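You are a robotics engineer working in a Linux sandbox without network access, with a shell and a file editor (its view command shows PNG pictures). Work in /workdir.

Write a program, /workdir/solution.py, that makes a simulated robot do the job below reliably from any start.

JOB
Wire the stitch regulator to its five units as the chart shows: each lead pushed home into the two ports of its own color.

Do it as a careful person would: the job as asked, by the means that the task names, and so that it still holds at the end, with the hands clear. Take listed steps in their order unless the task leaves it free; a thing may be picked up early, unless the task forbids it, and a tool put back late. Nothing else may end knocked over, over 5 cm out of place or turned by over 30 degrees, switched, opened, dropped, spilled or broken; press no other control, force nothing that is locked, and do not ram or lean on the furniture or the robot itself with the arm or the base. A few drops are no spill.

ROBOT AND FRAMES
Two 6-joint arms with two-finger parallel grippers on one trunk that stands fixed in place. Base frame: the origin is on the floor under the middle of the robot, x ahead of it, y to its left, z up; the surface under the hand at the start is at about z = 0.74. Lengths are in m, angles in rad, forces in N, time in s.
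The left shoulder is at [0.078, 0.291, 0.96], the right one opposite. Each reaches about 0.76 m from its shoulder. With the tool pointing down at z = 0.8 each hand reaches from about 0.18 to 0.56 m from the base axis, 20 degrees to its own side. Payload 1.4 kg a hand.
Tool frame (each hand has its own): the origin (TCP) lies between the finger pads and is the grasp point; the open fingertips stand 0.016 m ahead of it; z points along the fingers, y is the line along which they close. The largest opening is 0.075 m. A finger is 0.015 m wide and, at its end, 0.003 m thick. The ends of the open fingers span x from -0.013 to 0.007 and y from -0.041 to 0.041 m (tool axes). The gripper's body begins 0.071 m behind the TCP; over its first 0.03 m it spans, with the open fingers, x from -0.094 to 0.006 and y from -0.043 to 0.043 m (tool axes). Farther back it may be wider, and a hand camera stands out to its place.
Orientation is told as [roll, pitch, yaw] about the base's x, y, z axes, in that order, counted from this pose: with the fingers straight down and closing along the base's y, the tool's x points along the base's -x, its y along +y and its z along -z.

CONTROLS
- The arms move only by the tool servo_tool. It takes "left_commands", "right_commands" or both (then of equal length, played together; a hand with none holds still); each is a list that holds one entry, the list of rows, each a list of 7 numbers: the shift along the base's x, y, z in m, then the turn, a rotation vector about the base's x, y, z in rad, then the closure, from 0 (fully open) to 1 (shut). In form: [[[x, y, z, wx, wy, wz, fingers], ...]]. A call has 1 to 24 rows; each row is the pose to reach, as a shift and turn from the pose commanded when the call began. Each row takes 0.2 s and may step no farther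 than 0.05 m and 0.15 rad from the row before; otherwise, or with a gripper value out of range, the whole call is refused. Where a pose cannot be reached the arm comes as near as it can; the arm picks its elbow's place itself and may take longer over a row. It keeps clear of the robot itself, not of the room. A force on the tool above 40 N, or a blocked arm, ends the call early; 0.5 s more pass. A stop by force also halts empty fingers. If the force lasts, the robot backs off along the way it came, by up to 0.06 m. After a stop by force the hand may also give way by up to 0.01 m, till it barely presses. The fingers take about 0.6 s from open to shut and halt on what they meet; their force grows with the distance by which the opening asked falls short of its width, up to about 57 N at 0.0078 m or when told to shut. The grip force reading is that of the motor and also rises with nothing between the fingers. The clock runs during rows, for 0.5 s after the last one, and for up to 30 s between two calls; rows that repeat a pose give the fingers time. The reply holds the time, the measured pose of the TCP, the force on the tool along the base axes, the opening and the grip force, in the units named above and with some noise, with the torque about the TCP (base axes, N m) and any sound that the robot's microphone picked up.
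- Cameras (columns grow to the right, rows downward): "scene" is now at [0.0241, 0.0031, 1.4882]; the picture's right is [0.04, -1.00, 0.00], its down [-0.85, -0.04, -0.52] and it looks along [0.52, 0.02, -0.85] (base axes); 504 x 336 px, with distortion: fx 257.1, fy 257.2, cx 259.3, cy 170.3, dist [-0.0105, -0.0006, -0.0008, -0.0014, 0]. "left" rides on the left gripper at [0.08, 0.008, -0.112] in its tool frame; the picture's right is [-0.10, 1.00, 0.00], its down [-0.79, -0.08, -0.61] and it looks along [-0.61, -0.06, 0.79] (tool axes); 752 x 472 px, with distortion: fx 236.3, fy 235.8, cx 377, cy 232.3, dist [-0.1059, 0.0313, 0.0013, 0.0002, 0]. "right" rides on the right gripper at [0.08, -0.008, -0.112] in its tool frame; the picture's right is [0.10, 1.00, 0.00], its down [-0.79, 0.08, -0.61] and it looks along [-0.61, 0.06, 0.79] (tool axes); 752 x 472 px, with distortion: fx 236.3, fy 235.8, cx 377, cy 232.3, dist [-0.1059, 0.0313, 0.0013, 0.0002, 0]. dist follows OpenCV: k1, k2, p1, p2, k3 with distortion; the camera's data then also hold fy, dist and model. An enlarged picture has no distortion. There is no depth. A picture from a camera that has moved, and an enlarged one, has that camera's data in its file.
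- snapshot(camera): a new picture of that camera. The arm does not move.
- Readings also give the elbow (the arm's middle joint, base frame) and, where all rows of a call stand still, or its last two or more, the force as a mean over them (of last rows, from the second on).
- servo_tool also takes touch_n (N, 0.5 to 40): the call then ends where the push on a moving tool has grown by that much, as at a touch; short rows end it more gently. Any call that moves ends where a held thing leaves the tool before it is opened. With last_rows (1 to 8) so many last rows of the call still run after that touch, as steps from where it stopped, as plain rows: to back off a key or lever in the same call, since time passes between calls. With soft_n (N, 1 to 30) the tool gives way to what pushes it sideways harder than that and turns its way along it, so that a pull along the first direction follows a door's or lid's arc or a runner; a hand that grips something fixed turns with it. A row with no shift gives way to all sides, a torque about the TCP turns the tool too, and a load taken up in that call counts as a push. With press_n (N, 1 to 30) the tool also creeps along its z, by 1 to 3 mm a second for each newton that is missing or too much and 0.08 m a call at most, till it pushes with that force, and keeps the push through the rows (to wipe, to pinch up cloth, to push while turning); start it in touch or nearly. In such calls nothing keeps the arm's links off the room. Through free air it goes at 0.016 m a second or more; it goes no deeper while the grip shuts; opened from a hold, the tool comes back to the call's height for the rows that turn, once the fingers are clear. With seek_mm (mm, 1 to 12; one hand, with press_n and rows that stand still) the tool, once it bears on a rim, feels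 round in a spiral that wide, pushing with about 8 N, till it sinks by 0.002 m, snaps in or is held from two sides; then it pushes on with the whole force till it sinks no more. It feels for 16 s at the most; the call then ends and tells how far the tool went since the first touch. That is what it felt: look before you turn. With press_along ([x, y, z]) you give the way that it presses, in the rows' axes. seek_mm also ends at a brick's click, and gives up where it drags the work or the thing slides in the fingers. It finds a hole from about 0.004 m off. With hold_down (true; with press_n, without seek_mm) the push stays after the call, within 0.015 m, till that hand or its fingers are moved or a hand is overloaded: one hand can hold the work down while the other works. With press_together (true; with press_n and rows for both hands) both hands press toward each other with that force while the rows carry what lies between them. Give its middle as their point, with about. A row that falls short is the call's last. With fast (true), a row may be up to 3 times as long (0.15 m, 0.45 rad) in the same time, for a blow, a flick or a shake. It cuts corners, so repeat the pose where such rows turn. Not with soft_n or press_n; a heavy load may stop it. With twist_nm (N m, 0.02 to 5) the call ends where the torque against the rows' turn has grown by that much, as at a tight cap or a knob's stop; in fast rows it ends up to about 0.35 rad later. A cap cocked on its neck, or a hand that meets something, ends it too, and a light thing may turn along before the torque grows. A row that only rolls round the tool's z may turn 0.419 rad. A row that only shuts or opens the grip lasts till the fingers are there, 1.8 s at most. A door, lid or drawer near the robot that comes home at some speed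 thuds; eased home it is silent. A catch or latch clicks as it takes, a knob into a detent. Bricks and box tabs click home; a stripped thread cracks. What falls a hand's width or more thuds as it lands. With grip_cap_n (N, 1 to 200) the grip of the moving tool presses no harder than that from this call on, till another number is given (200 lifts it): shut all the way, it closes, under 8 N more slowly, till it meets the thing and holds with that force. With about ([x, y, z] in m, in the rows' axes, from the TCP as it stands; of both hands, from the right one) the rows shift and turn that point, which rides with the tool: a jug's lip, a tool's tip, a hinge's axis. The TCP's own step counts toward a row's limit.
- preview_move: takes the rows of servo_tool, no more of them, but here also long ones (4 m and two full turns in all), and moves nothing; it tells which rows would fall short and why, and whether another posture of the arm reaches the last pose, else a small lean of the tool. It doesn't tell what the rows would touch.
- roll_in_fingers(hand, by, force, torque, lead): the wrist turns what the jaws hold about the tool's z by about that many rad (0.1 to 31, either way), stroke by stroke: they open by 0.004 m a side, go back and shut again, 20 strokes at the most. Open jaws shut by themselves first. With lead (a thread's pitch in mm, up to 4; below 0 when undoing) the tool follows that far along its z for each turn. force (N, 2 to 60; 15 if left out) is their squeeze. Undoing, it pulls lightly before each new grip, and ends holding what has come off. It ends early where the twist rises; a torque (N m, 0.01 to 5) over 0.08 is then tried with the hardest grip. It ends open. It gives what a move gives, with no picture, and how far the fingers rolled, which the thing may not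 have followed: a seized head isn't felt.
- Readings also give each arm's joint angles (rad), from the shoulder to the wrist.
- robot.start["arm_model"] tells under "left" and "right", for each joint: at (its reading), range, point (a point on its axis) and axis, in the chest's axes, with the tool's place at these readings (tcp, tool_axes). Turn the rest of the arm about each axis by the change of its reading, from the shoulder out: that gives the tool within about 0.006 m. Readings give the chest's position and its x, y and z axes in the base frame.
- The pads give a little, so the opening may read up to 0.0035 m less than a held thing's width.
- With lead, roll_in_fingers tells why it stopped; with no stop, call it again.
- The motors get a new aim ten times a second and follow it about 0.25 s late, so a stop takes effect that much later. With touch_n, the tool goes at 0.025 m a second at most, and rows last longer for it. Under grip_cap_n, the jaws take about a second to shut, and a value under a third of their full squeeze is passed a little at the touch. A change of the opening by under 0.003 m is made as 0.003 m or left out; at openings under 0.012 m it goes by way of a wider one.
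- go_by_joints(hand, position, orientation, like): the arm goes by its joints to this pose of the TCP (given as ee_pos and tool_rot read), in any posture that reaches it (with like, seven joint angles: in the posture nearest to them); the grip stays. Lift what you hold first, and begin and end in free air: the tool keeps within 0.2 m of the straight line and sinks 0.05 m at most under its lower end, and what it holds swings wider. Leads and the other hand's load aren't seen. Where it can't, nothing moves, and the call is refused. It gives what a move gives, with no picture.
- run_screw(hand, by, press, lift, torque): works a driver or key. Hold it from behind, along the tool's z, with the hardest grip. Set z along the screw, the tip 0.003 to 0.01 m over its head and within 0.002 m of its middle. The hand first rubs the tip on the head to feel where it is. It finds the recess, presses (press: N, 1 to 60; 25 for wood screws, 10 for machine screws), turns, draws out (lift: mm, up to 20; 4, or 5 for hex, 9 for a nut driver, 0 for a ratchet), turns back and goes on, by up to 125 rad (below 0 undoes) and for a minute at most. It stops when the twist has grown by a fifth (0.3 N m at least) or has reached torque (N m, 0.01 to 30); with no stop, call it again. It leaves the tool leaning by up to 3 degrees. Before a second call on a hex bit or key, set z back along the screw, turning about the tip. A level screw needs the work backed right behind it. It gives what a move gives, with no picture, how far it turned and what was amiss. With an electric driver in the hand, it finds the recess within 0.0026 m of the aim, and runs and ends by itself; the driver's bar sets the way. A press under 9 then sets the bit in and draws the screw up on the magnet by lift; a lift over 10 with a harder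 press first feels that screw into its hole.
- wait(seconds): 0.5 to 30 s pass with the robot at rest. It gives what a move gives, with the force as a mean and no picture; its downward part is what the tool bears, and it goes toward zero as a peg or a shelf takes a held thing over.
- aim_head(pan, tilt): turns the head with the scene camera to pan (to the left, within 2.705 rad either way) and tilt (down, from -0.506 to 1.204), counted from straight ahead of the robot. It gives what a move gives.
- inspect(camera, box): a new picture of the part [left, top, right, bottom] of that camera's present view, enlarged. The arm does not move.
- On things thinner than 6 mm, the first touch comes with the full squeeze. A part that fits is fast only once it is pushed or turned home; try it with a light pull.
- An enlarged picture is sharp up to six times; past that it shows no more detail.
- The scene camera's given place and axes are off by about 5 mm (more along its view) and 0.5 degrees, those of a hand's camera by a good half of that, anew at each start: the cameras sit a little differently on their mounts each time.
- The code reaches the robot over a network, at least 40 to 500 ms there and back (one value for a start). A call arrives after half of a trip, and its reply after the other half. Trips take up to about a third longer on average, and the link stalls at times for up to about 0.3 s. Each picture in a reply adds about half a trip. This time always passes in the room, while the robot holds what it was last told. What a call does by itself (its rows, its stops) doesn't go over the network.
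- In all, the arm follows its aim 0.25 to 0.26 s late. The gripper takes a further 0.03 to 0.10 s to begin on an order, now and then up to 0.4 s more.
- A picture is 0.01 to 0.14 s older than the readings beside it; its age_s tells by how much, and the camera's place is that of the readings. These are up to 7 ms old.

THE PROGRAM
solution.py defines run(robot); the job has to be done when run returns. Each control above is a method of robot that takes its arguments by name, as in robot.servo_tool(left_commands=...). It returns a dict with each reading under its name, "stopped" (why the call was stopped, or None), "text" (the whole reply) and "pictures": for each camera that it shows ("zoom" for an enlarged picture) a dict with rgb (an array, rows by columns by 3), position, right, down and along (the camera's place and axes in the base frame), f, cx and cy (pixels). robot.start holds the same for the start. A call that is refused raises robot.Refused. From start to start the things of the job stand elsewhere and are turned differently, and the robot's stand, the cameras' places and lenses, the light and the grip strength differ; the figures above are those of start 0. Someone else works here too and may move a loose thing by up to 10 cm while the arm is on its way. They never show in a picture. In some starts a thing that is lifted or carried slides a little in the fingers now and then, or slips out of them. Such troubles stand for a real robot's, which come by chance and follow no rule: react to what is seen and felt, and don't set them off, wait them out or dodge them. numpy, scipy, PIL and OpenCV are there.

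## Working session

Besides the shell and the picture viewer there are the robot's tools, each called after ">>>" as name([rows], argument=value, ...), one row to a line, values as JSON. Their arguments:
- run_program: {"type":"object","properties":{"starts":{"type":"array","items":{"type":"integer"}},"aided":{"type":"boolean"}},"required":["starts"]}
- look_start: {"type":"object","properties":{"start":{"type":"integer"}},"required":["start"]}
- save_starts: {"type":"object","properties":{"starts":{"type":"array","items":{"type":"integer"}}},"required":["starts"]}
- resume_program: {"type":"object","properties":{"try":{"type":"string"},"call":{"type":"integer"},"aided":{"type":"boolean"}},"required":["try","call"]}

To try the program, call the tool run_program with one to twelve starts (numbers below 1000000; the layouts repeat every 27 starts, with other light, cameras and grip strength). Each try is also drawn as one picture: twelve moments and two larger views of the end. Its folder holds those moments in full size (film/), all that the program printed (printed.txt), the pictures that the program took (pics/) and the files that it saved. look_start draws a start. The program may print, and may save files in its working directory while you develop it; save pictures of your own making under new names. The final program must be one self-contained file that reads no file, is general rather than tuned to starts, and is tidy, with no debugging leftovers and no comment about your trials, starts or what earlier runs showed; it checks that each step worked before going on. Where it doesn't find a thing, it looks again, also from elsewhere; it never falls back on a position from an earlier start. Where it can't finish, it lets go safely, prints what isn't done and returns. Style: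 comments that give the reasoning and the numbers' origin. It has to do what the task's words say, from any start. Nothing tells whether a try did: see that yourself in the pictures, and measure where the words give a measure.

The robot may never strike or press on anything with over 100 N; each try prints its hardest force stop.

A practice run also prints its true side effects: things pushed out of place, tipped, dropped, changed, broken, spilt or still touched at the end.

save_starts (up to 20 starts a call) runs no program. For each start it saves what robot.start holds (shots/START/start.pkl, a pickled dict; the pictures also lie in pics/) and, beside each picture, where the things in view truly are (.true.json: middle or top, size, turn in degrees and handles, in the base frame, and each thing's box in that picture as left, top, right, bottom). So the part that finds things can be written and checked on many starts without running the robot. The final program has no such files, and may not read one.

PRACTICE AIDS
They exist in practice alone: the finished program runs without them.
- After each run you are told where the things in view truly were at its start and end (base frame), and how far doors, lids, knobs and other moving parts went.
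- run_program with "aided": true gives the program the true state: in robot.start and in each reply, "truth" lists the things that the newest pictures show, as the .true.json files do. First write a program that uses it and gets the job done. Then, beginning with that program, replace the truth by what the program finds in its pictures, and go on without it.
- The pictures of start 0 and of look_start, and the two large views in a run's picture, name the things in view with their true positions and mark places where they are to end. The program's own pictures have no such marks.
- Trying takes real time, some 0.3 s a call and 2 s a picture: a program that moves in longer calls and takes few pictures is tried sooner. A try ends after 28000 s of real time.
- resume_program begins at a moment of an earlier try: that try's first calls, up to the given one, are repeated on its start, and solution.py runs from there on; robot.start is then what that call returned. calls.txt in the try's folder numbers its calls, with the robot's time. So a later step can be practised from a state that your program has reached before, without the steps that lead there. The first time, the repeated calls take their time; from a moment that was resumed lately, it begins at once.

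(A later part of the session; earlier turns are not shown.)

```bash
cd /workdir; sed -n 220,448p src/j_skills.py | grep -v "#DBG"; cat src/h_layout.py
```

```text
    # --- plugging in ---
    def fit_between(self, view, guess, doubts, front=True):
        """The pose in the tool's frame of a plug between the fingers, and the share of its outline that fits."""
        tool = self.hand.tool

        def hidden(points, places):
            x, y, _ = tool.inv()(places).T              # the pads sink in and hide a little of the sides
            at_pads = (np.abs(y) > self.body[1] - 0.0018) & (x < FINGER_ENDS[0, 0] + 0.001)
            return at_pads if front else at_pads | (points[:, 0] > 0)

        fit, share = fit_plug(view, tool @ guess, self.colour, doubts, hidden=hidden, body=self.body)
        return tool.inv() @ fit, share

    def see_between(self, thought, along, across, play=0.0):
        """A new look at the plug between the fingers, which may have slid or tipped from where it is thought:
        by so much along and across its length, and sideways by the play that they leave it."""
        view = self.hand.look(self.hand.tool(thought.p), 5)
        sideways, turned = 0.001 + play, 0.005 + play / (2 * BODY[0])
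        seen, share = self.fit_between(view, thought, [along, sideways, across, 0.01, 0.035, turned])
        if share < 0.75:
            guesses = [thought @ Pose([x, 0, z], turn(Y * pitch)) for x, z, pitch in
                       ((0, 0, 0), (0, -0.005, 0), (0, 0.005, 0), (0.012, 0, 0), (-0.012, 0, 0),
                        (0, -0.002, 0.25), (0, 0.002, -0.25), (0, 0.010, 0.2))]
            doubts = [0.004 + along, sideways, 2 * across, 0.01, 0.2, turned]
            seen, share = best_fit([(seen, share + 0.1)] + [self.fit_between(view, guess, doubts) for guess in guesses])
        return seen, share

    def lift(self, along=0.002, across=0.002):
        self.lifted = self.hand.tool.shifted(Z * 0.035)
        self.hand.move(self.lifted, step=0.015)
        self.measure_hold(along, across)

    def measure_hold(self, along=0.002, across=0.002):
        """Done over the table, where the outline is plain. Glare on the plug's top spoils the outline or feigns
        a tilt; a second look with the hand turned by 25 degrees is free of it."""
        hand = self.hand
        held, self.held_share = self.see_between(self.held, along, across)
        if self.held_share < 0.8 or abs((self.held.inv() @ held).R[2, 0]) > 0.15:
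            yaw = np.copysign(np.radians(25), wrap(self.row.heading() - (hand.tool @ self.held).heading()))
            path = self.space.route(hand, hand.tool + np.r_[0, 0, 0, Z * yaw], 0)
            if path:
                hand.follow(path)
                held, self.held_share = best_fit([(held, self.held_share), self.see_between(self.held, along, across)])
        if self.held_share > 0.4:
            self.held = held

    def has_slid(self):
        """Before the port, whose plate has the plug's own colour, only the plug's rear can be told."""
        view = self.hand.look(self.hand.tool(self.held.p), 5)
        held, share = self.fit_between(view, self.held, [0.0002, 0.001, 0.003, 0.002, 0.002, 0.002], front=False)
        return np.linalg.norm(held.p - self.held.p) > 0.001 if share > 0.5 else self.colour != "black"

    def tip(self):
        """The pose of the held plug's tip in the tool's frame."""
        return self.held @ level([BODY[0] + TIPS[self.colour][0], 0, 0], 0)

    def tool_at(self, depth, aside=(0, 0), pitch=0.0):
        """The tool's pose that has the held plug's tip at this depth in the port."""
        return self.port @ Pose([depth, *aside], turn(Y * pitch)) @ self.tip().inv()

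    def tip_place(self):
        return (self.port.inv() @ self.hand.tool @ self.tip()).p

    def press(self, depth, loads, aside=(0, 0), pitch=0.0):
        """Rows that lean on the plug with these forces (N, along the port's axes). Each joint is sent beyond
        its place by just what gives that force at the tip, so the soft arm does not cock the plug."""
        hand, port = self.hand, self.port
        q = hand.joints_for(self.tool_at(depth, aside, pitch), hand.q)
        if q is None:
            raise Setback("out of reach")
        J = hand.jacobian(q + hand.offsets(q), port([depth, *aside]) - hand.errors[10:])
        give = J[:3].T @ port.R / STIFFNESS[:, None]
        lead = hand.pull + 0.6 * FRICTION * np.tanh(np.linalg.solve(J, np.r_[port.R[:, 0], 0, 0, 0]) / 0.5)
        hand.send([q + lead + give @ load for load in loads], fast=True)
        if hand.width < BODY[1]:
            raise Setback("the plug has left the fingers")

    def come_before_port(self):
        aside = BESIDE_MOUTH * self.hand.side
        self.travel(self.tool_at(-0.028, (0, OVER_PORT)), CARRY + 0.01)
        self.sight()
        self.hand.move(*[self.tool_at(-0.010, (aside, height)) for height in (OVER_PORT, 0)], step=0.012, touching=True)

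    def touch_plate(self):
        """The camera tells least well how far along its line of sight the plug sits; that may be 9 mm off.
        A touch on the plate beside the mouth tells it. If the cable's pull leaves the tip within 5 mm of
        the mouth, where it may sink in, it touches again farther out. To show the same outline from 1 mm
        farther off, the plug has to be pitched by 0.45 degrees. Returns whether the touch came about where
        it should."""
        hand = self.hand
        for aside in hand.side * np.array([(BESIDE_MOUTH, 0), (BESIDE_MOUTH + 0.004, 0)]):
            hand.move(self.tool_at(-0.004, aside), self.tool_at(0.001, aside), step=0.005, touching=True)
            self.press(0.001, [[force, 0, 0] for force in (3, 6, 8, 8, 5, 3)], aside)
            self.sight()
            depth, across, _ = self.tip_place()
            if across * hand.side > 0.005:
                break
            hand.move(self.tool_at(min(depth, 0) - 0.004, (across, 0)), step=0.005, touching=True)
        farther = PLATE_DEPTH - depth
        plausible = -0.007 < farther < 0.011 and abs(across) < PLATE[0]
        if plausible and (across * hand.side > 0.005 or farther > 0):
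            tip = self.tip()
            ray = -tip.inv()(hand.mount.p)
            self.held = tip @ Pose(farther * ray / ray[0], turn(-Y * 8 * farther)) @ tip.inv() @ self.held
        hand.move(self.tool_at(-0.009, aside), self.tool_at(-0.011), step=0.007)
        return plausible

    def enter(self):
        """From just before the port, brings the tip into its mouth, which takes it from 1.5 mm off. The arm
        lands within a millimetre or so. A tip that meets the rim is drawn back and tried again, in the end
        a little to each side. Returns whether it is in."""
        hand = self.hand
        for aside in 0.0018 * np.array([(0, 0), (0, 0), (0, 0.5), (0, -1), (1, 0.5), (-1, 0.5)]):
            hand.move(self.tool_at(-0.005, aside), step=0.005)
            hand.move(self.tool_at(0.003, aside), step=0.002, touching=True)
            way = aside - self.tip_place()[1:]
            way *= 2 / max(np.linalg.norm(way), 0.001)
            self.press(0.001, [[force, *(way * part)] for force, part in
                               ((1.5, 0.5), (2.5, 1), (2.5, 1), (4, 1), (7, 0.5), (10, 0), (10, 0), (6, 0), (3, 0))])
            least = 0.0016 if np.linalg.norm(self.tip_place()[1:]) < 0.0015 else 0.0028
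            if self.colour == "red":            # its long pin slides in freely for 11 mm
                hand.move(self.tool_at(0.014), step=0.002, touching=True)
                least = 0.006
            self.sight()
            if self.tip_place()[0] > least:
                return True
            hand.move(self.tool_at(-0.011), step=0.007)
        return False

    def follow_pivot(self):
        """A plug that is guided by its port turns between the pads. Its axis runs through the port's mouth,
        which tells by how much. The first 0.4 mm of a miss are put down to play and error of sight."""
        tip = self.port.inv() @ self.hand.tool @ self.tip()
        miss = tip.p[2] - tip.p[0] * tip.R[2, 0]
        angle = np.sign(miss) * max(abs(miss) - 0.0004, 0) / self.port.inv()(self.hand.tool(PADS))[0]
        pivot = turn(-Y * np.clip(angle, -0.12, 0.12))
        self.held = Pose(PADS - pivot @ PADS, pivot) @ self.held

    def push(self, force, pitch=0.0):
        """Cocked by 2 degrees a plug wedges, so it is set straight first. Over 20 N the command lies so far
        ahead that a push of more than 0.6 s would count as a blocked arm; hence two short ones.
        Returns whether the plug snapped in."""
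        hand, length = self.hand, TIPS[self.colour][0]
        depth = min(self.tip_place()[0], length)
        if depth > 0.003:
            self.follow_pivot()
        if np.linalg.norm((self.tool_at(depth, pitch=pitch) - hand.tool)[3:]) > np.radians(0.7):
            hand.move(self.tool_at(depth, pitch=pitch), step=0.002, touching=True)
        loads = [[f, 0, 0] for f in (5, 10, 15, 18, force, force, 18, force, force, 18, 12, 7, 3)]
        self.press(min(depth + 0.004, length), loads, pitch=pitch)
        self.sight()
        return "snap" in hand.heard or "click" in hand.heard

    def push_home(self, number, pushes=None):
        """The catch snaps up to 3 mm before the end, so one more push follows it. A plug that is home is felt
        within 0.8 mm of its full depth; one that pinches a cable stays 3.5 mm short. Returns whether it is home."""
        for attempt, (force, pitch) in enumerate(PUSHES[:pushes]):
            if attempt == 2 and self.tip_place()[0] < 0.003:        # it has not got past the mouth
                break
            if self.push(force, np.radians(pitch)):
                self.space.snapped.add(number)
                self.push(24)
                break
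        return self.tip_place()[0] > TIPS[self.colour][0] - (0.0018 if number in self.space.snapped else 0.0008)

    def release(self, number):
        hand = self.hand
        self.space.fill(number, self.body)
        hand.send([hand.q + 0.3 * hand.lag, hand.q])
        self.let_go(Z * 0.045 - self.port.R[:, 0] * 0.015)

    def finish(self, number):
        """Pushes the plug home and lets go of it, or else draws it out. Returns whether it is home."""
        try:
            home = self.push_home(number)
            if not home:
                self.space.vacate(number)
                self.hand.move(self.tool_at(-0.008), step=0.004, touching=True)
        except Setback:
            if self.tip_place()[0] > 0.002:         # it stays in the port; the head will tell how it stands
                self.release(number)
            raise
        if home:
            self.release(number)
        return home

    def sits_well(self):
        """Whether the pads have the plug's rear half, the fingers lean by 20 to 50 degrees (beyond that the
        camera misjudges the plug's pitch), and the hand has room when the plug is home."""
        x, _, z = self.held.inv()(PADS)
        pitch = np.degrees(np.arcsin(self.held.R[2, 0]))
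        home = self.hand.joints_for(self.tool_at(TIPS[self.colour][0]))
        return (-0.0135 < x < 0 and -0.003 < z < 0.0075 and 20 < pitch < 50 and self.hand.room(home) > 0.03
                and self.space.clearance(self.hand, home) > -0.002)

    def spot_to_retake(self, pitch, spots):
        """The nearest of these free spots on which the held plug can be taken anew, else the one under it."""
        plug = self.hand.tool @ self.held
        fit = [spot for spot in spots[:12] if self.space.allows(self.hand, spot @ self.held.inv(), 0.3)
               and self.space.allows(self.hand, grasp_pose(spot, False, pitch), 0.7)]
        return min(fit, key=lambda spot: np.linalg.norm((spot - plug) * [1, 1, 1, 0, 0, 0.1]),
                   default=on_table(plug.p, plug.heading()))

    def plug_in(self, number, spots):
        """Takes the held plug to its port. Whenever something is amiss, it goes back over the spot where the
        plug was picked up, to see how it sits, and to take it anew if need be: on one of the spots, if it lay
        aslant or that did not help. The last two attempts go on even if the pictures leave some doubt."""
        hand, pitch = self.hand, PLUGGING_PITCH[number]
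        elsewhere = abs(self.seen.R[2, 0]) > 0.15
        for attempt in range(4):
            last = attempt >= 2
            if not self.sits_well() or self.held_share < (0.55 if last else 0.8):
                if attempt == 3:
                    break
                self.take_anew(self.spot_to_retake(pitch, spots if elsewhere else []), pitch)
                elsewhere = True
                continue
            self.come_before_port()
            if (last or not self.has_slid()) and self.touch_plate() and self.enter() and self.finish(number):


class Layout:
    """What the head sees: the loose plugs, best first, where each lead covers the table and where it lies
    under another one, and how far the plugs in the ports are from home."""
    STEP = 0.001

    def __init__(self, head, space, zoom=3.4, least=1.1):
        row = space.row
        xs = row.p[0] + np.arange(TABLE_EDGE - 0.02, -0.004, self.STEP)
        ys = row.p[1] + np.arange(-0.54, 0.54, self.STEP)
        self.corner = np.array([xs[0], ys[0]])
        self.cover = {colour: np.zeros((len(ys), len(xs)), "f4") for colour in COLOURS}
        self.plugs = {colour: [] for colour in COLOURS}
        self.seated, self.moved = {}, set()
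        light = np.zeros((len(ys), len(xs)), "f4")
        # Three pictures show the ports and most of the table. If a plug is missing, three more show its edge.
        for of_edge in (False, True):
            for along in (0.33, 0.0, -0.33):
                view = head.look(row([TABLE_EDGE + 0.05 if of_edge else -0.13, along * 0.96, -0.04]), zoom)
                light = np.maximum(light, np.multiply(*view.warp(view.rgb.max(2), plane(xs, ys, TABLE + 0.004))))
                for colour in COLOURS:
                    cover, seen = from_above(view, colour, xs, ys, TABLE + 0.004, dark=0.52)
                    self.cover[colour] = np.maximum(self.cover[colour], cover * seen)
                    self.add_plugs(view, space, colour, along, least)
                for number in () if of_edge else space.filled:
                    if abs(PORTS[number][1] - along) < 0.165:
                        self.check_port(view, space, number, head.aimed)
            if all(len(self.plugs[colour]) >= len(space.empty(colour)) for colour in COLOURS):
                break
        # Blur tints the black cable where it crosses a coloured one; it is still much darker.
        for colour in COLOURS[1:]:
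            has = self.cover[colour] > 0.5
            dark = has & (light < 0.55 * np.median(light[has] if has.any() else 0))
            self.cover[colour][dark], self.cover["black"][dark] = 0, 1
        self.crossings = [crossing for colour in COLOURS for crossing in self.gaps(colour)]

    def add_plugs(self, view, space, colour, along, least):
        """Adds the loose plugs that a picture shows round this place along the row, each plug once."""
        row, found = space.row, self.plugs[colour]
        low, high = row([TABLE_EDGE, along - 0.18, 0])[:2], row([-0.01, along + 0.18, 0])[:2]
        plugged = [view.project(space.home(n).p) for n in space.filled if PORTS[n][0] == colour]
        for score, plug in find_plugs(view, colour, low, high, 0.00125)[:4]:
            plug, share = fit_plug(view, plug, colour, [0.003, 0.003, 0.0005, 0.005, 0.005, 0.12], bands=(0.003, 0.002))
            # A plug in its port, or a plate, looks like one on the table along the same line of sight.
            apart = all(np.linalg.norm(view.project(plug.p) - spot) > 0.024 * view.f[0] for spot in plugged)
            if row.inv()(plug.p)[0] < -0.018 and score + share > least and apart:
                found.append((score + share, plug))
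        self.plugs[colour] = distinct(found)

    def check_port(self, view, space, number, head_pose):
        """Notes how far a port's plug is from home, by the outline of its rear, and the share of that which fits."""
        colour = PORTS[number][0]
        fits = [fit_plug(view, space.home(number, short), colour, [0.003, 0.001, 0.0002, 0.002, 0.002, 0.002],
                         hidden=lambda points, _: points[:, 0] > 0.005, body=space.bodies[number])
                for short in np.arange(0, TIPS[colour][0], 0.005)]
        plug, share = best_fit([(fits[0][0], fits[0][1] + 0.1)] + fits[1:])
        short = -space.home(number).inv()(plug.p)[0]
        self.seated[number] = short, share
        # From the same pose of the head, a plug that has not moved is seen again within 0.7 mm.
        if share > 0.5 and short > space.first_seen[number].setdefault(head_pose, short) + 0.0011:
            self.moved.add(number)

    def not_home(self, space):
        """The filled ports whose plug has been pulled at, is seen to stand out, or was neither heard to snap
        in nor seen home. A plug that is home is mostly seen within 2 mm of its place; if more pushes do not
        change what is seen, it is the sight that errs."""
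        def doubtful(number, short, share):
            if number not in space.snapped:
                return short > 0.0015 or share < 0.5
            return share > 0.6 and short > 0.0022 + 0.0007 * space.pushes[number]

        return [number for number in space.filled & set(self.seated)
                if number in self.moved or doubtful(number, *self.seated[number])]

    def gaps(self, colour):
        """Where another lead lies on this one, which then shows in pieces: (upper lead, this lead, spot)."""
        count, labels, stats, _ = cv2.connectedComponentsWithStats((self.cover[colour] > 0.5).astype("u1"))
        pieces = [np.argwhere(labels == n)[:, ::-1] for n in range(1, count)
                  if np.hypot(*stats[n, 2:4]) * self.STEP > 0.024]
        for a, b in itertools.combinations(pieces, 2):
            apart = cdist(a, b)
            i, k = np.unravel_index(apart.argmin(), apart.shape)
            line = np.linspace(a[i], b[k], 9)[2:-2]
            cover, upper = max((sample(self.cover[other], line).mean(), other) for other in COLOURS if other != colour)
            if apart[i, k] * self.STEP < 0.026 and cover > 0.4:
                yield upper, colour, self.corner + self.STEP * line.mean(0)

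    def at_edge(self, colour):
        """Whether a lead comes within 30 mm of the table's edge. The maps begin 20 mm before that."""
        return self.cover[colour][:, int(0.025 / self.STEP):int(0.05 / self.STEP)].max() > 0.5

    def pinned(self, colour, plug):
        """From 0 to about 1: how surely lifting this plug would drag another lead along."""
        return max((np.exp(-np.linalg.norm(spot - plug.p[:2]) / 0.08)
                    for _, under, spot in self.crossings if under == colour), default=0)

    def clutter(self, colour, plug, length, width):
        """The share of a patch round a plug that other leads cover."""
        patch = plane(np.arange(-length, length, 0.003), np.arange(-width, width, 0.003), 0).reshape(-1, 3)
        spots = (plug(patch)[:, :2] - self.corner) / self.STEP
        return sum(sample(cover, spots).mean() for other, cover in self.cover.items() if other != colour)
```

```bash
cd /workdir; cp solution.py sol_060.py; rm -rf src_060; cp -r src src_060
```

```text
(no output)
```

>>> run_program(starts=[53,80,3000,3001,3002,3003,3004,3005,3006,3007,3008,3009])

```text
start 53: the program ran to its end; ended at 1262 s after 663 calls; force stops 0; side effects: none; picture: runs/060_start53/film.png
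truly, at the start (base frame, m): black lead middle [0.461, 0.33, 0.743]; black plug middle [0.373, 0.398, 0.747], turned 105.0 degrees; black plug middle [0.395, 0.317, 0.747], turned 105.0 degrees; yellow lead middle [0.446, 0.15, 0.743]; yellow plug middle [0.341, 0.178, 0.747], turned 102.0 degrees; yellow plug middle [0.358, 0.096, 0.747], turned 102.0 degrees; green lead middle [0.471, -0.068, 0.744]; green plug middle [0.426, -0.063, 0.747], turned 68.0 degrees; green plug middle [0.395, -0.141, 0.747], turned 68.0 degrees; blue lead middle [0.417, -0.052, 0.743]; blue plug middle [0.315, -0.016, 0.747], turned 93.0 degrees; blue plug middle [0.32, -0.1, 0.747], turned 93.0 degrees; red lead middle [0.452, -0.336, 0.743]; red plug middle [0.353, -0.332, 0.747], turned 97.0 degrees; red plug middle [0.364, -0.416, 0.747], turned 97.0 degrees
truly, at the end (base frame, m): black lead middle [0.45, 0.213, 0.76]; black plug middle [0.48, 0.335, 0.782], turned -90.0 degrees; black plug middle [0.48, 0.1, 0.782], turned -90.0 degrees; yellow lead middle [0.46, 0.159, 0.76]; yellow plug middle [0.481, 0.255, 0.782], turned -91.0 degrees; yellow plug middle [0.481, 0.05, 0.782], turned -90.0 degrees; green lead middle [0.425, 0.072, 0.773]; green plug middle [0.481, 0.178, 0.782], turned -90.0 degrees; green plug middle [0.482, 0.0, 0.782], turned -90.0 degrees; blue lead middle [0.454, -0.108, 0.763]; blue plug middle [0.479, -0.05, 0.782], turned -90.0 degrees; blue plug middle [0.48, -0.205, 0.782], turned -90.0 degrees; red lead middle [0.419, -0.215, 0.761]; red plug middle [0.49, -0.1, 0.782], turned -90.0 degrees; red plug middle [0.49, -0.315, 0.782], turned -90.0 degrees; quilting thread cone middle [0.425, 0.55, 0.79], turned -90.0 degrees
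Setback with the green lead: the fingers did not get round the plug
Setback with the green lead: the fingers did not get round the plug
Setback with the blue lead: the fingers do not hold the plug alone
All ten plugs are home.

start 80: the program ran to its end; ended at 1853 s after 1367 calls; force stops 0; side effects: none; picture: runs/060_start80/film.png
truly, at the start (base frame, m): black lead middle [0.461, 0.33, 0.743]; black plug middle [0.373, 0.398, 0.747], turned 105.0 degrees; black plug middle [0.395, 0.317, 0.747], turned 105.0 degrees; yellow lead middle [0.446, 0.15, 0.743]; yellow plug middle [0.341, 0.178, 0.747], turned 102.0 degrees; yellow plug middle [0.358, 0.096, 0.747], turned 102.0 degrees; green lead middle [0.471, -0.068, 0.744]; green plug middle [0.426, -0.063, 0.747], turned 68.0 degrees; green plug middle [0.395, -0.141, 0.747], turned 68.0 degrees; blue lead middle [0.417, -0.052, 0.743]; blue plug middle [0.315, -0.016, 0.747], turned 93.0 degrees; blue plug middle [0.32, -0.1, 0.747], turned 93.0 degrees; red lead middle [0.452, -0.336, 0.743]; red plug middle [0.353, -0.332, 0.747], turned 97.0 degrees; red plug middle [0.364, -0.416, 0.747], turned 97.0 degrees
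truly, at the end (base frame, m): black lead middle [0.448, 0.214, 0.76]; black plug middle [0.48, 0.335, 0.782], turned -90.0 degrees; black plug middle [0.48, 0.1, 0.782], turned -90.0 degrees; yellow lead middle [0.46, 0.151, 0.761]; yellow plug middle [0.481, 0.255, 0.782], turned -90.0 degrees; yellow plug middle [0.481, 0.05, 0.782], turned -90.0 degrees; green lead middle [0.397, 0.065, 0.762]; green plug middle [0.482, 0.0, 0.782], turned -90.0 degrees; green plug middle [0.481, 0.178, 0.782], turned -90.0 degrees; blue lead middle [0.374, -0.098, 0.743]; blue plug middle [0.284, -0.01, 0.747], turned 76.0 degrees; blue plug middle [0.306, -0.225, 0.747], turned 166.0 degrees; red lead middle [0.412, -0.215, 0.761]; red plug middle [0.49, -0.1, 0.782], turned -90.0 degrees; red plug middle [0.49, -0.315, 0.782], turned -90.0 degrees
Setback with the green lead: the plug did not go in
Setback with the blue lead: out of reach
Setback with the blue lead: out of reach
Setback with the blue lead: out of reach
Setback with the blue lead: out of reach
Setback with the blue lead: out of reach
Setback with the blue lead: out of reach
Setback with the blue lead: out of reach
Setback with the blue lead: out of reach
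Setback with the blue lead: out of reach
Setback with the blue lead: out of reach
Setback with the blue lead: out of reach
Setback with the blue lead: out of reach
Setback with the blue lead: out of reach
Setback with the blue lead: out of reach
Setback with the blue lead: out of reach
Setback with the blue lead: out of reach
Setback with the blue lead: out of reach
Setback with the blue lead: out of reach
Setback with the blue lead: out of reach
Setback with the blue lead: out of reach
Setback with the blue lead: out of reach
Setback with the blue lead: out of reach
Setback with the blue lead: out of reach
Setback with the blue lead: out of reach
Setback with the blue lead: out of reach
Setback with the blue lead: out of reach
Setback with the blue lead: out of reach
Setback with the blue lead: out of reach
Setback with the blue lead: out of reach
Setback with the blue lead: out of reach
Setback with the blue lead: out of reach
Setback with the blue lead: out of reach
Setback with the blue lead: out of reach
Setback with the blue lead: out of reach
Setback with the blue lead: out of reach
Setback with the blue lead: out of reach
Setback with the blue lead: out of reach
Setback with the blue lead: out of reach
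Setback with the blue lead: out of reach
Setback with the blue lead: out of reach
Setback with the blue lead: out of reach
Setback with the blue lead: out of reach
Setback with the blue lead: out of reach
Setback with the blue lead: out of reach
Setback with the blue lead: out of reach
Setback with the blue lead: out of reach
Setback with the blue lead: out of reach
Setback with the blue lead: out of reach
Setback with the blue lead: out of reach
Setback with the blue lead: out of reach
Setback with the blue lead: out of reach
Not done: the blue lead is not home in the regulator; the blue lead is not home in its unit.

start 3000: the program ran to its end; ended at 1015 s after 632 calls; force stops 0; side effects: none; picture: runs/060_start3000/film.png
truly, at the start (base frame, m): black lead middle [0.438, 0.276, 0.743]; black plug middle [0.344, 0.331, 0.747], turned 84.0 degrees; black plug middle [0.334, 0.248, 0.747], turned 82.0 degrees; yellow lead middle [0.476, 0.113, 0.743]; yellow plug middle [0.395, 0.152, 0.747], turned 113.0 degrees; yellow plug middle [0.428, 0.075, 0.747], turned 113.0 degrees; green lead middle [0.474, -0.055, 0.743]; green plug middle [0.402, -0.033, 0.747], turned 110.0 degrees; green plug middle [0.43, -0.112, 0.747], turned 110.0 degrees; blue lead middle [0.444, -0.205, 0.743]; blue plug middle [0.342, -0.182, 0.747], turned 102.0 degrees; blue plug middle [0.36, -0.264, 0.747], turned 102.0 degrees; red lead middle [0.447, -0.34, 0.743]; red plug middle [0.333, -0.331, 0.747], turned 120.0 degrees; red plug middle [0.376, -0.404, 0.747], turned 120.0 degrees; wiring chart middle [0.731, -0.133, 0.873], turned -96.0 degrees
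truly, at the end (base frame, m): black lead middle [0.416, 0.177, 0.763]; black plug middle [0.479, 0.285, 0.783], turned -90.0 degrees; black plug middle [0.48, 0.05, 0.782], turned -90.0 degrees; yellow lead middle [0.442, 0.095, 0.76]; yellow plug middle [0.481, 0.205, 0.782], turned -90.0 degrees; yellow plug middle [0.481, 0.0, 0.782], turned -90.0 degrees; green lead middle [0.423, 0.03, 0.772]; green plug middle [0.481, 0.128, 0.782], turned -90.0 degrees; green plug middle [0.481, -0.05, 0.782], turned -90.0 degrees; blue lead middle [0.466, -0.197, 0.762]; blue plug middle [0.48, -0.1, 0.782], turned -90.0 degrees; blue plug middle [0.479, -0.255, 0.782], turned -90.0 degrees; red lead middle [0.424, -0.257, 0.759]; red plug middle [0.49, -0.15, 0.782], turned -90.0 degrees; red plug middle [0.49, -0.365, 0.782], turned -90.0 degrees; quilting thread cone middle [0.425, 0.5, 0.79], turned -90.0 degrees
All ten plugs are home.

start 3001: the program ran to its end; ended at 1010 s after 539 calls; force stops 0; side effects: none; picture: runs/060_start3001/film.png
truly, at the start (base frame, m): black lead middle [0.489, 0.351, 0.743]; black plug middle [0.399, 0.405, 0.747], turned 79.0 degrees; black plug middle [0.384, 0.322, 0.747], turned 79.0 degrees; yellow lead middle [0.523, 0.144, 0.744]; yellow plug middle [0.481, 0.143, 0.747], turned 73.0 degrees; yellow plug middle [0.457, 0.063, 0.747], turned 73.0 degrees; green lead middle [0.479, 0.055, 0.743]; green plug middle [0.366, 0.079, 0.747], turned 115.0 degrees; green plug middle [0.402, 0.004, 0.747], turned 115.0 degrees; blue lead middle [0.499, -0.112, 0.743]; blue plug middle [0.415, -0.081, 0.747], turned 80.0 degrees; blue plug middle [0.401, -0.164, 0.747], turned 80.0 degrees; red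 lead middle [0.446, -0.263, 0.743]; red plug middle [0.344, -0.211, 0.747], turned 85.0 degrees; red plug middle [0.337, -0.295, 0.747], turned 85.0 degrees
truly, at the end (base frame, m): black lead middle [0.45, 0.265, 0.759]; black plug middle [0.53, 0.15, 0.782], turned -90.0 degrees; black plug middle [0.53, 0.384, 0.782], turned -89.0 degrees; yellow lead middle [0.497, 0.205, 0.764]; yellow plug middle [0.531, 0.305, 0.782], turned -90.0 degrees; yellow plug middle [0.531, 0.1, 0.782], turned -90.0 degrees; green lead middle [0.488, 0.124, 0.769]; green plug middle [0.531, 0.05, 0.782], turned -90.0 degrees; green plug middle [0.531, 0.227, 0.782], turned -89.0 degrees; blue lead middle [0.518, -0.093, 0.762]; blue plug middle [0.529, 0.0, 0.782], turned -90.0 degrees; blue plug middle [0.529, -0.155, 0.782], turned -90.0 degrees; red lead middle [0.506, -0.16, 0.761]; red plug middle [0.54, -0.05, 0.782], turned -90.0 degrees; red plug middle [0.54, -0.265, 0.782], turned -90.0 degrees
All ten plugs are home.

start 3002: the program ran to its end; ended at 935 s after 608 calls; force stops 0; side effects: none; picture: runs/060_start3002/film.png
truly, at the start (base frame, m): black lead middle [0.452, 0.374, 0.745]; black plug middle [0.389, 0.471, 0.747], turned 75.0 degrees; black plug middle [0.367, 0.39, 0.747], turned 75.0 degrees; yellow lead middle [0.456, 0.236, 0.745]; yellow plug middle [0.402, 0.341, 0.747], turned 69.0 degrees; yellow plug middle [0.372, 0.263, 0.747], turned 69.0 degrees; green lead middle [0.411, 0.059, 0.743]; green plug middle [0.304, 0.089, 0.747], turned 97.0 degrees; green plug middle [0.314, 0.006, 0.747], turned 97.0 degrees; blue lead middle [0.466, -0.095, 0.743]; blue plug middle [0.383, -0.047, 0.747], turned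 92.0 degrees; blue plug middle [0.386, -0.13, 0.747], turned 92.0 degrees; red lead middle [0.47, -0.257, 0.743]; red plug middle [0.372, -0.252, 0.747], turned 118.0 degrees; red plug middle [0.411, -0.326, 0.747], turned 118.0 degrees
truly, at the end (base frame, m): black lead middle [0.445, 0.254, 0.771]; black plug middle [0.48, 0.15, 0.782], turned -90.0 degrees; black plug middle [0.48, 0.385, 0.782], turned 90.0 degrees; yellow lead middle [0.453, 0.213, 0.766]; yellow plug middle [0.481, 0.305, 0.782], turned -90.0 degrees; yellow plug middle [0.481, 0.1, 0.782], turned -90.0 degrees; green lead middle [0.426, 0.169, 0.767]; green plug middle [0.481, 0.05, 0.782], turned 89.0 degrees; green plug middle [0.481, 0.228, 0.782], turned -90.0 degrees; blue lead middle [0.468, -0.091, 0.76]; blue plug middle [0.479, 0.0, 0.782], turned -90.0 degrees; blue plug middle [0.479, -0.155, 0.782], turned -90.0 degrees; red lead middle [0.429, -0.161, 0.76]; red plug middle [0.49, -0.05, 0.782], turned -90.0 degrees; red plug middle [0.49, -0.265, 0.782], turned -90.0 degrees; quilting thread cone middle [0.425, 0.6, 0.79], turned -90.0 degrees
All ten plugs are home.

start 3003: the program ran to its end; ended at 1074 s after 584 calls; force stops 0; side effects: none; picture: runs/060_start3003/film.png
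truly, at the start (base frame, m): black lead middle [0.41, 0.462, 0.743]; black plug middle [0.302, 0.469, 0.747], turned 109.0 degrees; black plug middle [0.329, 0.39, 0.747], turned 109.0 degrees; yellow lead middle [0.389, 0.267, 0.743]; yellow plug middle [0.279, 0.267, 0.747], turned 112.0 degrees; yellow plug middle [0.311, 0.189, 0.747], turned 112.0 degrees; green lead middle [0.469, 0.074, 0.743]; green plug middle [0.433, 0.102, 0.747], turned 52.0 degrees; green plug middle [0.381, 0.036, 0.747], turned 52.0 degrees; blue lead middle [0.476, -0.064, 0.744]; blue plug middle [0.436, -0.024, 0.747], turned 65.0 degrees; blue plug middle [0.4, -0.1, 0.747], turned 65.0 degrees; red lead middle [0.472, -0.213, 0.743]; red plug middle [0.388, -0.215, 0.747], turned 118.0 degrees; red plug middle [0.428, -0.289, 0.747], turned 118.0 degrees; wiring chart middle [0.745, 0.169, 0.873], turned -92.0 degrees
truly, at the end (base frame, m): black lead middle [0.416, 0.326, 0.761]; black plug middle [0.48, 0.435, 0.782], turned -90.0 degrees; black plug middle [0.48, 0.2, 0.782], turned -90.0 degrees; yellow lead middle [0.459, 0.245, 0.761]; yellow plug middle [0.481, 0.355, 0.782], turned -90.0 degrees; yellow plug middle [0.482, 0.15, 0.782], turned -90.0 degrees; green lead middle [0.442, 0.195, 0.778]; green plug middle [0.481, 0.278, 0.782], turned -90.0 degrees; green plug middle [0.481, 0.1, 0.782], turned -90.0 degrees; blue lead middle [0.465, -0.027, 0.759]; blue plug middle [0.479, 0.05, 0.782], turned -90.0 degrees; blue plug middle [0.479, -0.105, 0.782], turned -90.0 degrees; red lead middle [0.423, -0.111, 0.769]; red plug middle [0.49, 0.0, 0.782], turned -90.0 degrees; red plug middle [0.49, -0.215, 0.782], turned -90.0 degrees
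All ten plugs are home.

start 3004: the program ran to its end; ended at 1145 s after 607 calls; force stops 0; side effects: none; picture: runs/060_start3004/film.png
truly, at the start (base frame, m): black lead middle [0.514, 0.371, 0.743]; black plug middle [0.463, 0.461, 0.747], turned 65.0 degrees; black plug middle [0.427, 0.385, 0.747], turned 65.0 degrees; yellow lead middle [0.507, 0.149, 0.743]; yellow plug middle [0.427, 0.141, 0.747], turned 95.0 degrees; yellow plug middle [0.434, 0.057, 0.747], turned 95.0 degrees; green lead middle [0.43, 0.063, 0.743]; green plug middle [0.318, 0.102, 0.747], turned 104.0 degrees; green plug middle [0.338, 0.021, 0.747], turned 104.0 degrees; blue lead middle [0.518, -0.106, 0.743]; blue plug middle [0.442, -0.072, 0.747], turned 88.0 degrees; blue plug middle [0.44, -0.156, 0.747], turned 88.0 degrees; red lead middle [0.507, -0.273, 0.743]; red plug middle [0.439, -0.235, 0.747], turned 63.0 degrees; red plug middle [0.401, -0.31, 0.747], turned 63.0 degrees
truly, at the end (base frame, m): black lead middle [0.476, 0.267, 0.76]; black plug middle [0.53, 0.385, 0.782], turned -90.0 degrees; black plug middle [0.53, 0.15, 0.782], turned -90.0 degrees; yellow lead middle [0.478, 0.2, 0.759]; yellow plug middle [0.531, 0.1, 0.782], turned -91.0 degrees; yellow plug middle [0.531, 0.305, 0.782], turned -90.0 degrees; green lead middle [0.488, 0.144, 0.777]; green plug middle [0.531, 0.05, 0.782], turned 90.0 degrees; green plug middle [0.531, 0.228, 0.782], turned -90.0 degrees; blue lead middle [0.511, -0.091, 0.759]; blue plug middle [0.53, 0.0, 0.782], turned -90.0 degrees; blue plug middle [0.529, -0.155, 0.782], turned -90.0 degrees; red lead middle [0.491, -0.155, 0.761]; red plug middle [0.54, -0.05, 0.782], turned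 -90.0 degrees; red plug middle [0.54, -0.265, 0.782], turned -90.0 degrees
Setback with the yellow lead: the fingers do not hold the plug alone
Setback with the yellow lead: stopped in row 3 (left hand): the held thing left the tool; the commanded pose is now the measured one
All ten plugs are home.

start 3005: the program ran to its end; ended at 904 s after 605 calls; force stops 0; side effects: none; picture: runs/060_start3005/film.png
truly, at the start (base frame, m): black lead middle [0.411, 0.321, 0.743]; black plug middle [0.311, 0.363, 0.747], turned 90.0 degrees; black plug middle [0.311, 0.279, 0.747], turned 90.0 degrees; yellow lead middle [0.451, 0.187, 0.743]; yellow plug middle [0.347, 0.224, 0.747], turned 93.0 degrees; yellow plug middle [0.351, 0.141, 0.747], turned 93.0 degrees; green lead middle [0.512, 0.014, 0.743]; green plug middle [0.424, 0.074, 0.747], turned 94.0 degrees; green plug middle [0.43, -0.01, 0.747], turned 94.0 degrees; blue lead middle [0.441, -0.117, 0.743]; blue plug middle [0.334, -0.134, 0.747], turned 122.0 degrees; blue plug middle [0.378, -0.205, 0.747], turned 122.0 degrees; red lead middle [0.514, -0.306, 0.743]; red plug middle [0.426, -0.269, 0.747], turned 85.0 degrees; red plug middle [0.419, -0.353, 0.747], turned 85.0 degrees
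truly, at the end (base frame, m): black lead middle [0.451, 0.218, 0.761]; black plug middle [0.53, 0.335, 0.782], turned -90.0 degrees; black plug middle [0.53, 0.1, 0.782], turned -90.0 degrees; yellow lead middle [0.503, 0.147, 0.76]; yellow plug middle [0.531, 0.255, 0.782], turned -90.0 degrees; yellow plug middle [0.531, 0.05, 0.782], turned -90.0 degrees; green lead middle [0.462, 0.122, 0.765]; green plug middle [0.531, 0.001, 0.782], turned 88.0 degrees; green plug middle [0.531, 0.178, 0.782], turned -89.0 degrees; blue lead middle [0.5, -0.13, 0.763]; blue plug middle [0.529, -0.05, 0.782], turned -90.0 degrees; blue plug middle [0.53, -0.205, 0.782], turned -90.0 degrees; red lead middle [0.494, -0.206, 0.758]; red plug middle [0.54, -0.1, 0.782], turned -90.0 degrees; red plug middle [0.54, -0.315, 0.782], turned -90.0 degrees; quilting thread cone middle [0.475, 0.55, 0.79], turned -90.0 degrees
All ten plugs are home.

start 3006: the program ran to its end; ended at 1317 s after 631 calls; force stops 0; side effects: none; picture: runs/060_start3006/film.png
truly, at the start (base frame, m): black lead middle [0.468, 0.31, 0.743]; black plug middle [0.386, 0.37, 0.747], turned 68.0 degrees; black plug middle [0.354, 0.292, 0.747], turned 68.0 degrees; yellow lead middle [0.517, 0.203, 0.743]; yellow plug middle [0.432, 0.25, 0.747], turned 93.0 degrees; yellow plug middle [0.436, 0.166, 0.747], turned 93.0 degrees; green lead middle [0.477, 0.04, 0.743]; green plug middle [0.391, 0.109, 0.747], turned 74.0 degrees; green plug middle [0.367, 0.029, 0.747], turned 74.0 degrees; blue lead middle [0.476, -0.117, 0.743]; blue plug middle [0.389, -0.052, 0.747], turned 76.0 degrees; blue plug middle [0.369, -0.134, 0.747], turned 76.0 degrees; red lead middle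 [0.513, -0.257, 0.743]; red plug middle [0.44, -0.21, 0.747], turned 69.0 degrees; red plug middle [0.41, -0.288, 0.747], turned 69.0 degrees
truly, at the end (base frame, m): black lead middle [0.471, 0.259, 0.76]; black plug middle [0.53, 0.385, 0.782], turned -90.0 degrees; black plug middle [0.53, 0.15, 0.782], turned -90.0 degrees; yellow lead middle [0.5, 0.195, 0.757]; yellow plug middle [0.531, 0.305, 0.782], turned -90.0 degrees; yellow plug middle [0.531, 0.1, 0.782], turned -90.0 degrees; green lead middle [0.502, 0.137, 0.764]; green plug middle [0.531, 0.228, 0.782], turned -90.0 degrees; green plug middle [0.531, 0.05, 0.782], turned -90.0 degrees; blue lead middle [0.499, -0.083, 0.767]; blue plug middle [0.529, 0.0, 0.782], turned -90.0 degrees; blue plug middle [0.53, -0.155, 0.782], turned -90.0 degrees; red lead middle [0.508, -0.149, 0.759]; red plug middle [0.54, -0.05, 0.782], turned -90.0 degrees; red plug middle [0.54, -0.265, 0.782], turned -90.0 degrees
Setback with the yellow lead: the fingers do not hold the plug alone
All ten plugs are home.

start 3007: the program ran to its end; ended at 1084 s after 744 calls; force stops 0; side effects: none; picture: runs/060_start3007/film.png
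truly, at the start (base frame, m): black lead middle [0.424, 0.352, 0.743]; black plug middle [0.311, 0.362, 0.747], turned 114.0 degrees; black plug middle [0.345, 0.285, 0.747], turned 114.0 degrees; yellow lead middle [0.507, 0.224, 0.743]; yellow plug middle [0.46, 0.333, 0.748], turned 67.0 degrees; yellow plug middle [0.428, 0.256, 0.747], turned 67.0 degrees; green lead middle [0.526, 0.049, 0.743]; green plug middle [0.451, 0.076, 0.747], turned 109.0 degrees; green plug middle [0.478, -0.004, 0.747], turned 109.0 degrees; blue lead middle [0.425, -0.049, 0.743]; blue plug middle [0.336, 0.025, 0.747], turned 85.0 degrees; blue plug middle [0.328, -0.059, 0.747], turned 85.0 degrees; red lead middle [0.517, -0.269, 0.743]; red plug middle [0.431, -0.256, 0.747], turned 92.0 degrees; red plug middle [0.433, -0.34, 0.747], turned 92.0 degrees
truly, at the end (base frame, m): black lead middle [0.484, 0.273, 0.761]; black plug middle [0.53, 0.385, 0.782], turned -90.0 degrees; black plug middle [0.53, 0.15, 0.782], turned -90.0 degrees; yellow lead middle [0.51, 0.194, 0.766]; yellow plug middle [0.531, 0.305, 0.782], turned -90.0 degrees; yellow plug middle [0.532, 0.1, 0.782], turned -90.0 degrees; green lead middle [0.506, 0.173, 0.763]; green plug middle [0.531, 0.05, 0.782], turned 90.0 degrees; green plug middle [0.531, 0.228, 0.782], turned -90.0 degrees; blue lead middle [0.465, -0.081, 0.764]; blue plug middle [0.529, -0.155, 0.782], turned -90.0 degrees; blue plug middle [0.529, 0.0, 0.782], turned -90.0 degrees; red lead middle [0.475, -0.158, 0.76]; red plug middle [0.54, -0.05, 0.782], turned -90.0 degrees; red plug middle [0.54, -0.265, 0.782], turned -90.0 degrees
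Setback with the green lead: the plug did not go in
Setback with the red lead: the fingers do not hold the plug alone
Setback with the blue lead: the fingers do not hold the plug alone
Setback with the blue lead: the fingers do not hold the plug alone
Setback with the blue lead: the fingers do not hold the plug alone
All ten plugs are home.

start 3008: the program ran to its end; ended at 1122 s after 627 calls; force stops 0; side effects: none; picture: runs/060_start3008/film.png
truly, at the start (base frame, m): black lead middle [0.468, 0.395, 0.743]; black plug middle [0.386, 0.425, 0.747], turned 99.0 degrees; black plug middle [0.398, 0.342, 0.747], turned 99.0 degrees; yellow lead middle [0.408, 0.226, 0.743]; yellow plug middle [0.314, 0.284, 0.747], turned 80.0 degrees; yellow plug middle [0.3, 0.202, 0.747], turned 80.0 degrees; green lead middle [0.45, 0.102, 0.743]; green plug middle [0.342, 0.114, 0.747], turned 116.0 degrees; green plug middle [0.379, 0.039, 0.747], turned 116.0 degrees; blue lead middle [0.433, -0.016, 0.743]; blue plug middle [0.326, -0.03, 0.747], turned 120.0 degrees; blue plug middle [0.367, -0.103, 0.747], turned 120.0 degrees; red lead middle [0.469, -0.194, 0.743]; red plug middle [0.373, -0.165, 0.747], turned 113.0 degrees; red plug middle [0.405, -0.243, 0.747], turned 113.0 degrees; quilting thread cone middle [0.425, 0.65, 0.79], turned -90.0 degrees
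truly, at the end (base frame, m): black lead middle [0.437, 0.316, 0.756]; black plug middle [0.48, 0.435, 0.782], turned -90.0 degrees; black plug middle [0.48, 0.2, 0.782], turned -90.0 degrees; yellow lead middle [0.441, 0.239, 0.762]; yellow plug middle [0.481, 0.355, 0.782], turned -90.0 degrees; yellow plug middle [0.481, 0.15, 0.782], turned -90.0 degrees; green lead middle [0.451, 0.222, 0.763]; green plug middle [0.481, 0.1, 0.782], turned 90.0 degrees; green plug middle [0.481, 0.278, 0.782], turned -90.0 degrees; blue lead middle [0.386, -0.025, 0.76]; blue plug middle [0.479, -0.105, 0.782], turned -91.0 degrees; blue plug middle [0.479, 0.05, 0.782], turned -90.0 degrees; red lead middle [0.428, -0.113, 0.769]; red plug middle [0.49, 0.0, 0.782], turned -90.0 degrees; red plug middle [0.49, -0.215, 0.782], turned -90.0 degrees
Setback with the green lead: the fingers do not hold the plug alone
Setback with the green lead: the fingers do not hold the plug alone
Setback with the yellow lead: the fingers do not hold the plug alone
All ten plugs are home.

start 3009: the program ran to its end; ended at 1158 s after 619 calls; force stops 0; side effects: none; picture: runs/060_start3009/film.png
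truly, at the start (base frame, m): black lead middle [0.522, 0.366, 0.748]; black plug middle [0.502, 0.451, 0.747], turned 50.0 degrees; black plug middle [0.448, 0.386, 0.747], turned 50.0 degrees; yellow lead middle [0.46, 0.233, 0.743]; yellow plug middle [0.356, 0.27, 0.747], turned 93.0 degrees; yellow plug middle [0.36, 0.186, 0.747], turned 93.0 degrees; green lead middle [0.526, -0.007, 0.744]; green plug middle [0.489, -0.006, 0.747], turned 69.0 degrees; green plug middle [0.458, -0.084, 0.747], turned 69.0 degrees; blue lead middle [0.486, -0.094, 0.743]; blue plug middle [0.386, -0.049, 0.747], turned 94.0 degrees; blue plug middle [0.391, -0.133, 0.747], turned 94.0 degrees; red lead middle [0.52, -0.264, 0.743]; red plug middle [0.474, -0.218, 0.747], turned 54.0 degrees; red plug middle [0.425, -0.286, 0.747], turned 54.0 degrees
truly, at the end (base frame, m): black lead middle [0.49, 0.288, 0.782]; black plug middle [0.53, 0.384, 0.782], turned -89.0 degrees; black plug middle [0.53, 0.15, 0.782], turned -91.0 degrees; yellow lead middle [0.503, 0.198, 0.76]; yellow plug middle [0.531, 0.305, 0.782], turned -90.0 degrees; yellow plug middle [0.532, 0.1, 0.782], turned -90.0 degrees; green lead middle [0.459, 0.106, 0.766]; green plug middle [0.531, 0.05, 0.782], turned -90.0 degrees; green plug middle [0.531, 0.228, 0.782], turned -90.0 degrees; blue lead middle [0.51, -0.058, 0.762]; blue plug middle [0.53, 0.0, 0.782], turned -90.0 degrees; blue plug middle [0.529, -0.155, 0.782], turned -90.0 degrees; red lead middle [0.505, -0.146, 0.766]; red plug middle [0.54, -0.05, 0.782], turned -90.0 degrees; red plug middle [0.54, -0.265, 0.782], turned -90.0 degrees
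Setback with the yellow lead: the fingers do not hold the plug alone
All ten plugs are home.
```

```bash
cd /workdir; cat an65.py an63.py | head -50; python3 an65.py 060_start80 1150 1330 | head -120; grep -n '"out of reach"' src/*.py
```

```text
import sys,glob,json,os
run=sys.argv[1]; a,b=map(float,sys.argv[2:4])
calls=[l.split() for l in open(f'runs/{run}/calls.txt') if l[0].isdigit()]
pics=sorted((int(os.path.basename(f).split('_')[0]),f) for f in glob.glob(f'runs/{run}/pics/*.json'))
pics=[p for p in pics if p[0]>0]
k=0; out=[]
for c in calls:
    n,t,name=int(c[0]),float(c[1]),c[3]
    s=f"{n}:{t:.0f}{name[:2]}"
    if name in('inspect','snapshot'):
        num,f=pics[k]; k+=1
        p=json.load(open(f))['position']
        s+=f"[{num}{'H' if p[2]>1.3 else ''}]"
    if a<=t<=b: out.append(s)
print(' '.join(out)); print(k,len(pics))
import sys,glob,cv2,numpy as np
ims=[]
for a in sys.argv[2:]:
    f=glob.glob(f'runs/{sys.argv[1]}/pics/{int(a):03d}_*.png')[0]
    im=cv2.resize(cv2.imread(f),(600,377)); cv2.putText(im,a,(4,16),0,0.6,(255,0,255),2); ims.append(im)
while len(ims)%3: ims.append(ims[0]*0)
cv2.imwrite('o.png',np.vstack([np.hstack(ims[i:i+3]) for i in range(0,len(ims),3)]))
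754:1155se 755:1156se 756:1158se 757:1159se 758:1159in[896H] 759:1160in[897H] 760:1161in[898H] 761:1162in[899H] 762:1163in[900H] 763:1164in[901H] 764:1171se 765:1172se 766:1174se 767:1175se 768:1175in[912H] 769:1176in[913H] 770:1177in[914H] 771:1178in[915H] 772:1179in[916H] 773:1180in[917H] 774:1188se 775:1189se 776:1190se 777:1191se 778:1191in[927H] 779:1192in[928H] 780:1194in[929H] 781:1195in[930H] 782:1195in[931H] 783:1196in[932H] 784:1204se 785:1205se 786:1206se 787:1207se 788:1208in[942H] 789:1209in[943H] 790:1210in[944H] 791:1211in[945H] 792:1212in[946H] 793:1213in[947H] 794:1221se 795:1222se 796:1223se 797:1224se 798:1225in[957H] 799:1226in[958H] 800:1227in[959H] 801:1228in[960H] 802:1229in[961H] 803:1230in[962H] 804:1238se 805:1239se 806:1240se 807:1241se 808:1242in[973H] 809:1243in[974H] 810:1244in[975H] 811:1246in[976H] 812:1246in[977H] 813:1247in[978H] 814:1256se 815:1257se 816:1258se 817:1259se 818:1259in[988H] 819:1260in[989H] 820:1262in[990H] 821:1263in[991H] 822:1264in[992H] 823:1265in[993H] 824:1274se 825:1275se 826:1276se 827:1277se 828:1277in[1003H] 829:1279in[1004H] 830:1280in[1005H] 831:1281in[1006H] 832:1282in[1007H] 833:1283in[1008H] 834:1292se 835:1293se 836:1294se 837:1295se 838:1295in[1018H] 839:1296in[1019H] 840:1298in[1020H] 841:1299in[1021H] 842:1300in[1022H] 843:1300in[1023H] 844:1309se 845:1310se 846:1311se 847:1312se 848:1312in[1034H] 849:1314in[1035H] 850:1315in[1036H] 851:1316in[1037H] 852:1317in[1038H] 853:1318in[1039H] 854:1327se 855:1328se 856:1329se
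522 522
src/e_hand.py:175:            if reply["stopped"] or "out of reach" in reply["text"]:
src/e_hand.py:177:                return reply["stopped"] or "out of reach"
src/e_hand.py:184:            raise Setback("out of reach")
src/j_skills.py:291:            raise Setback("out of reach")
```

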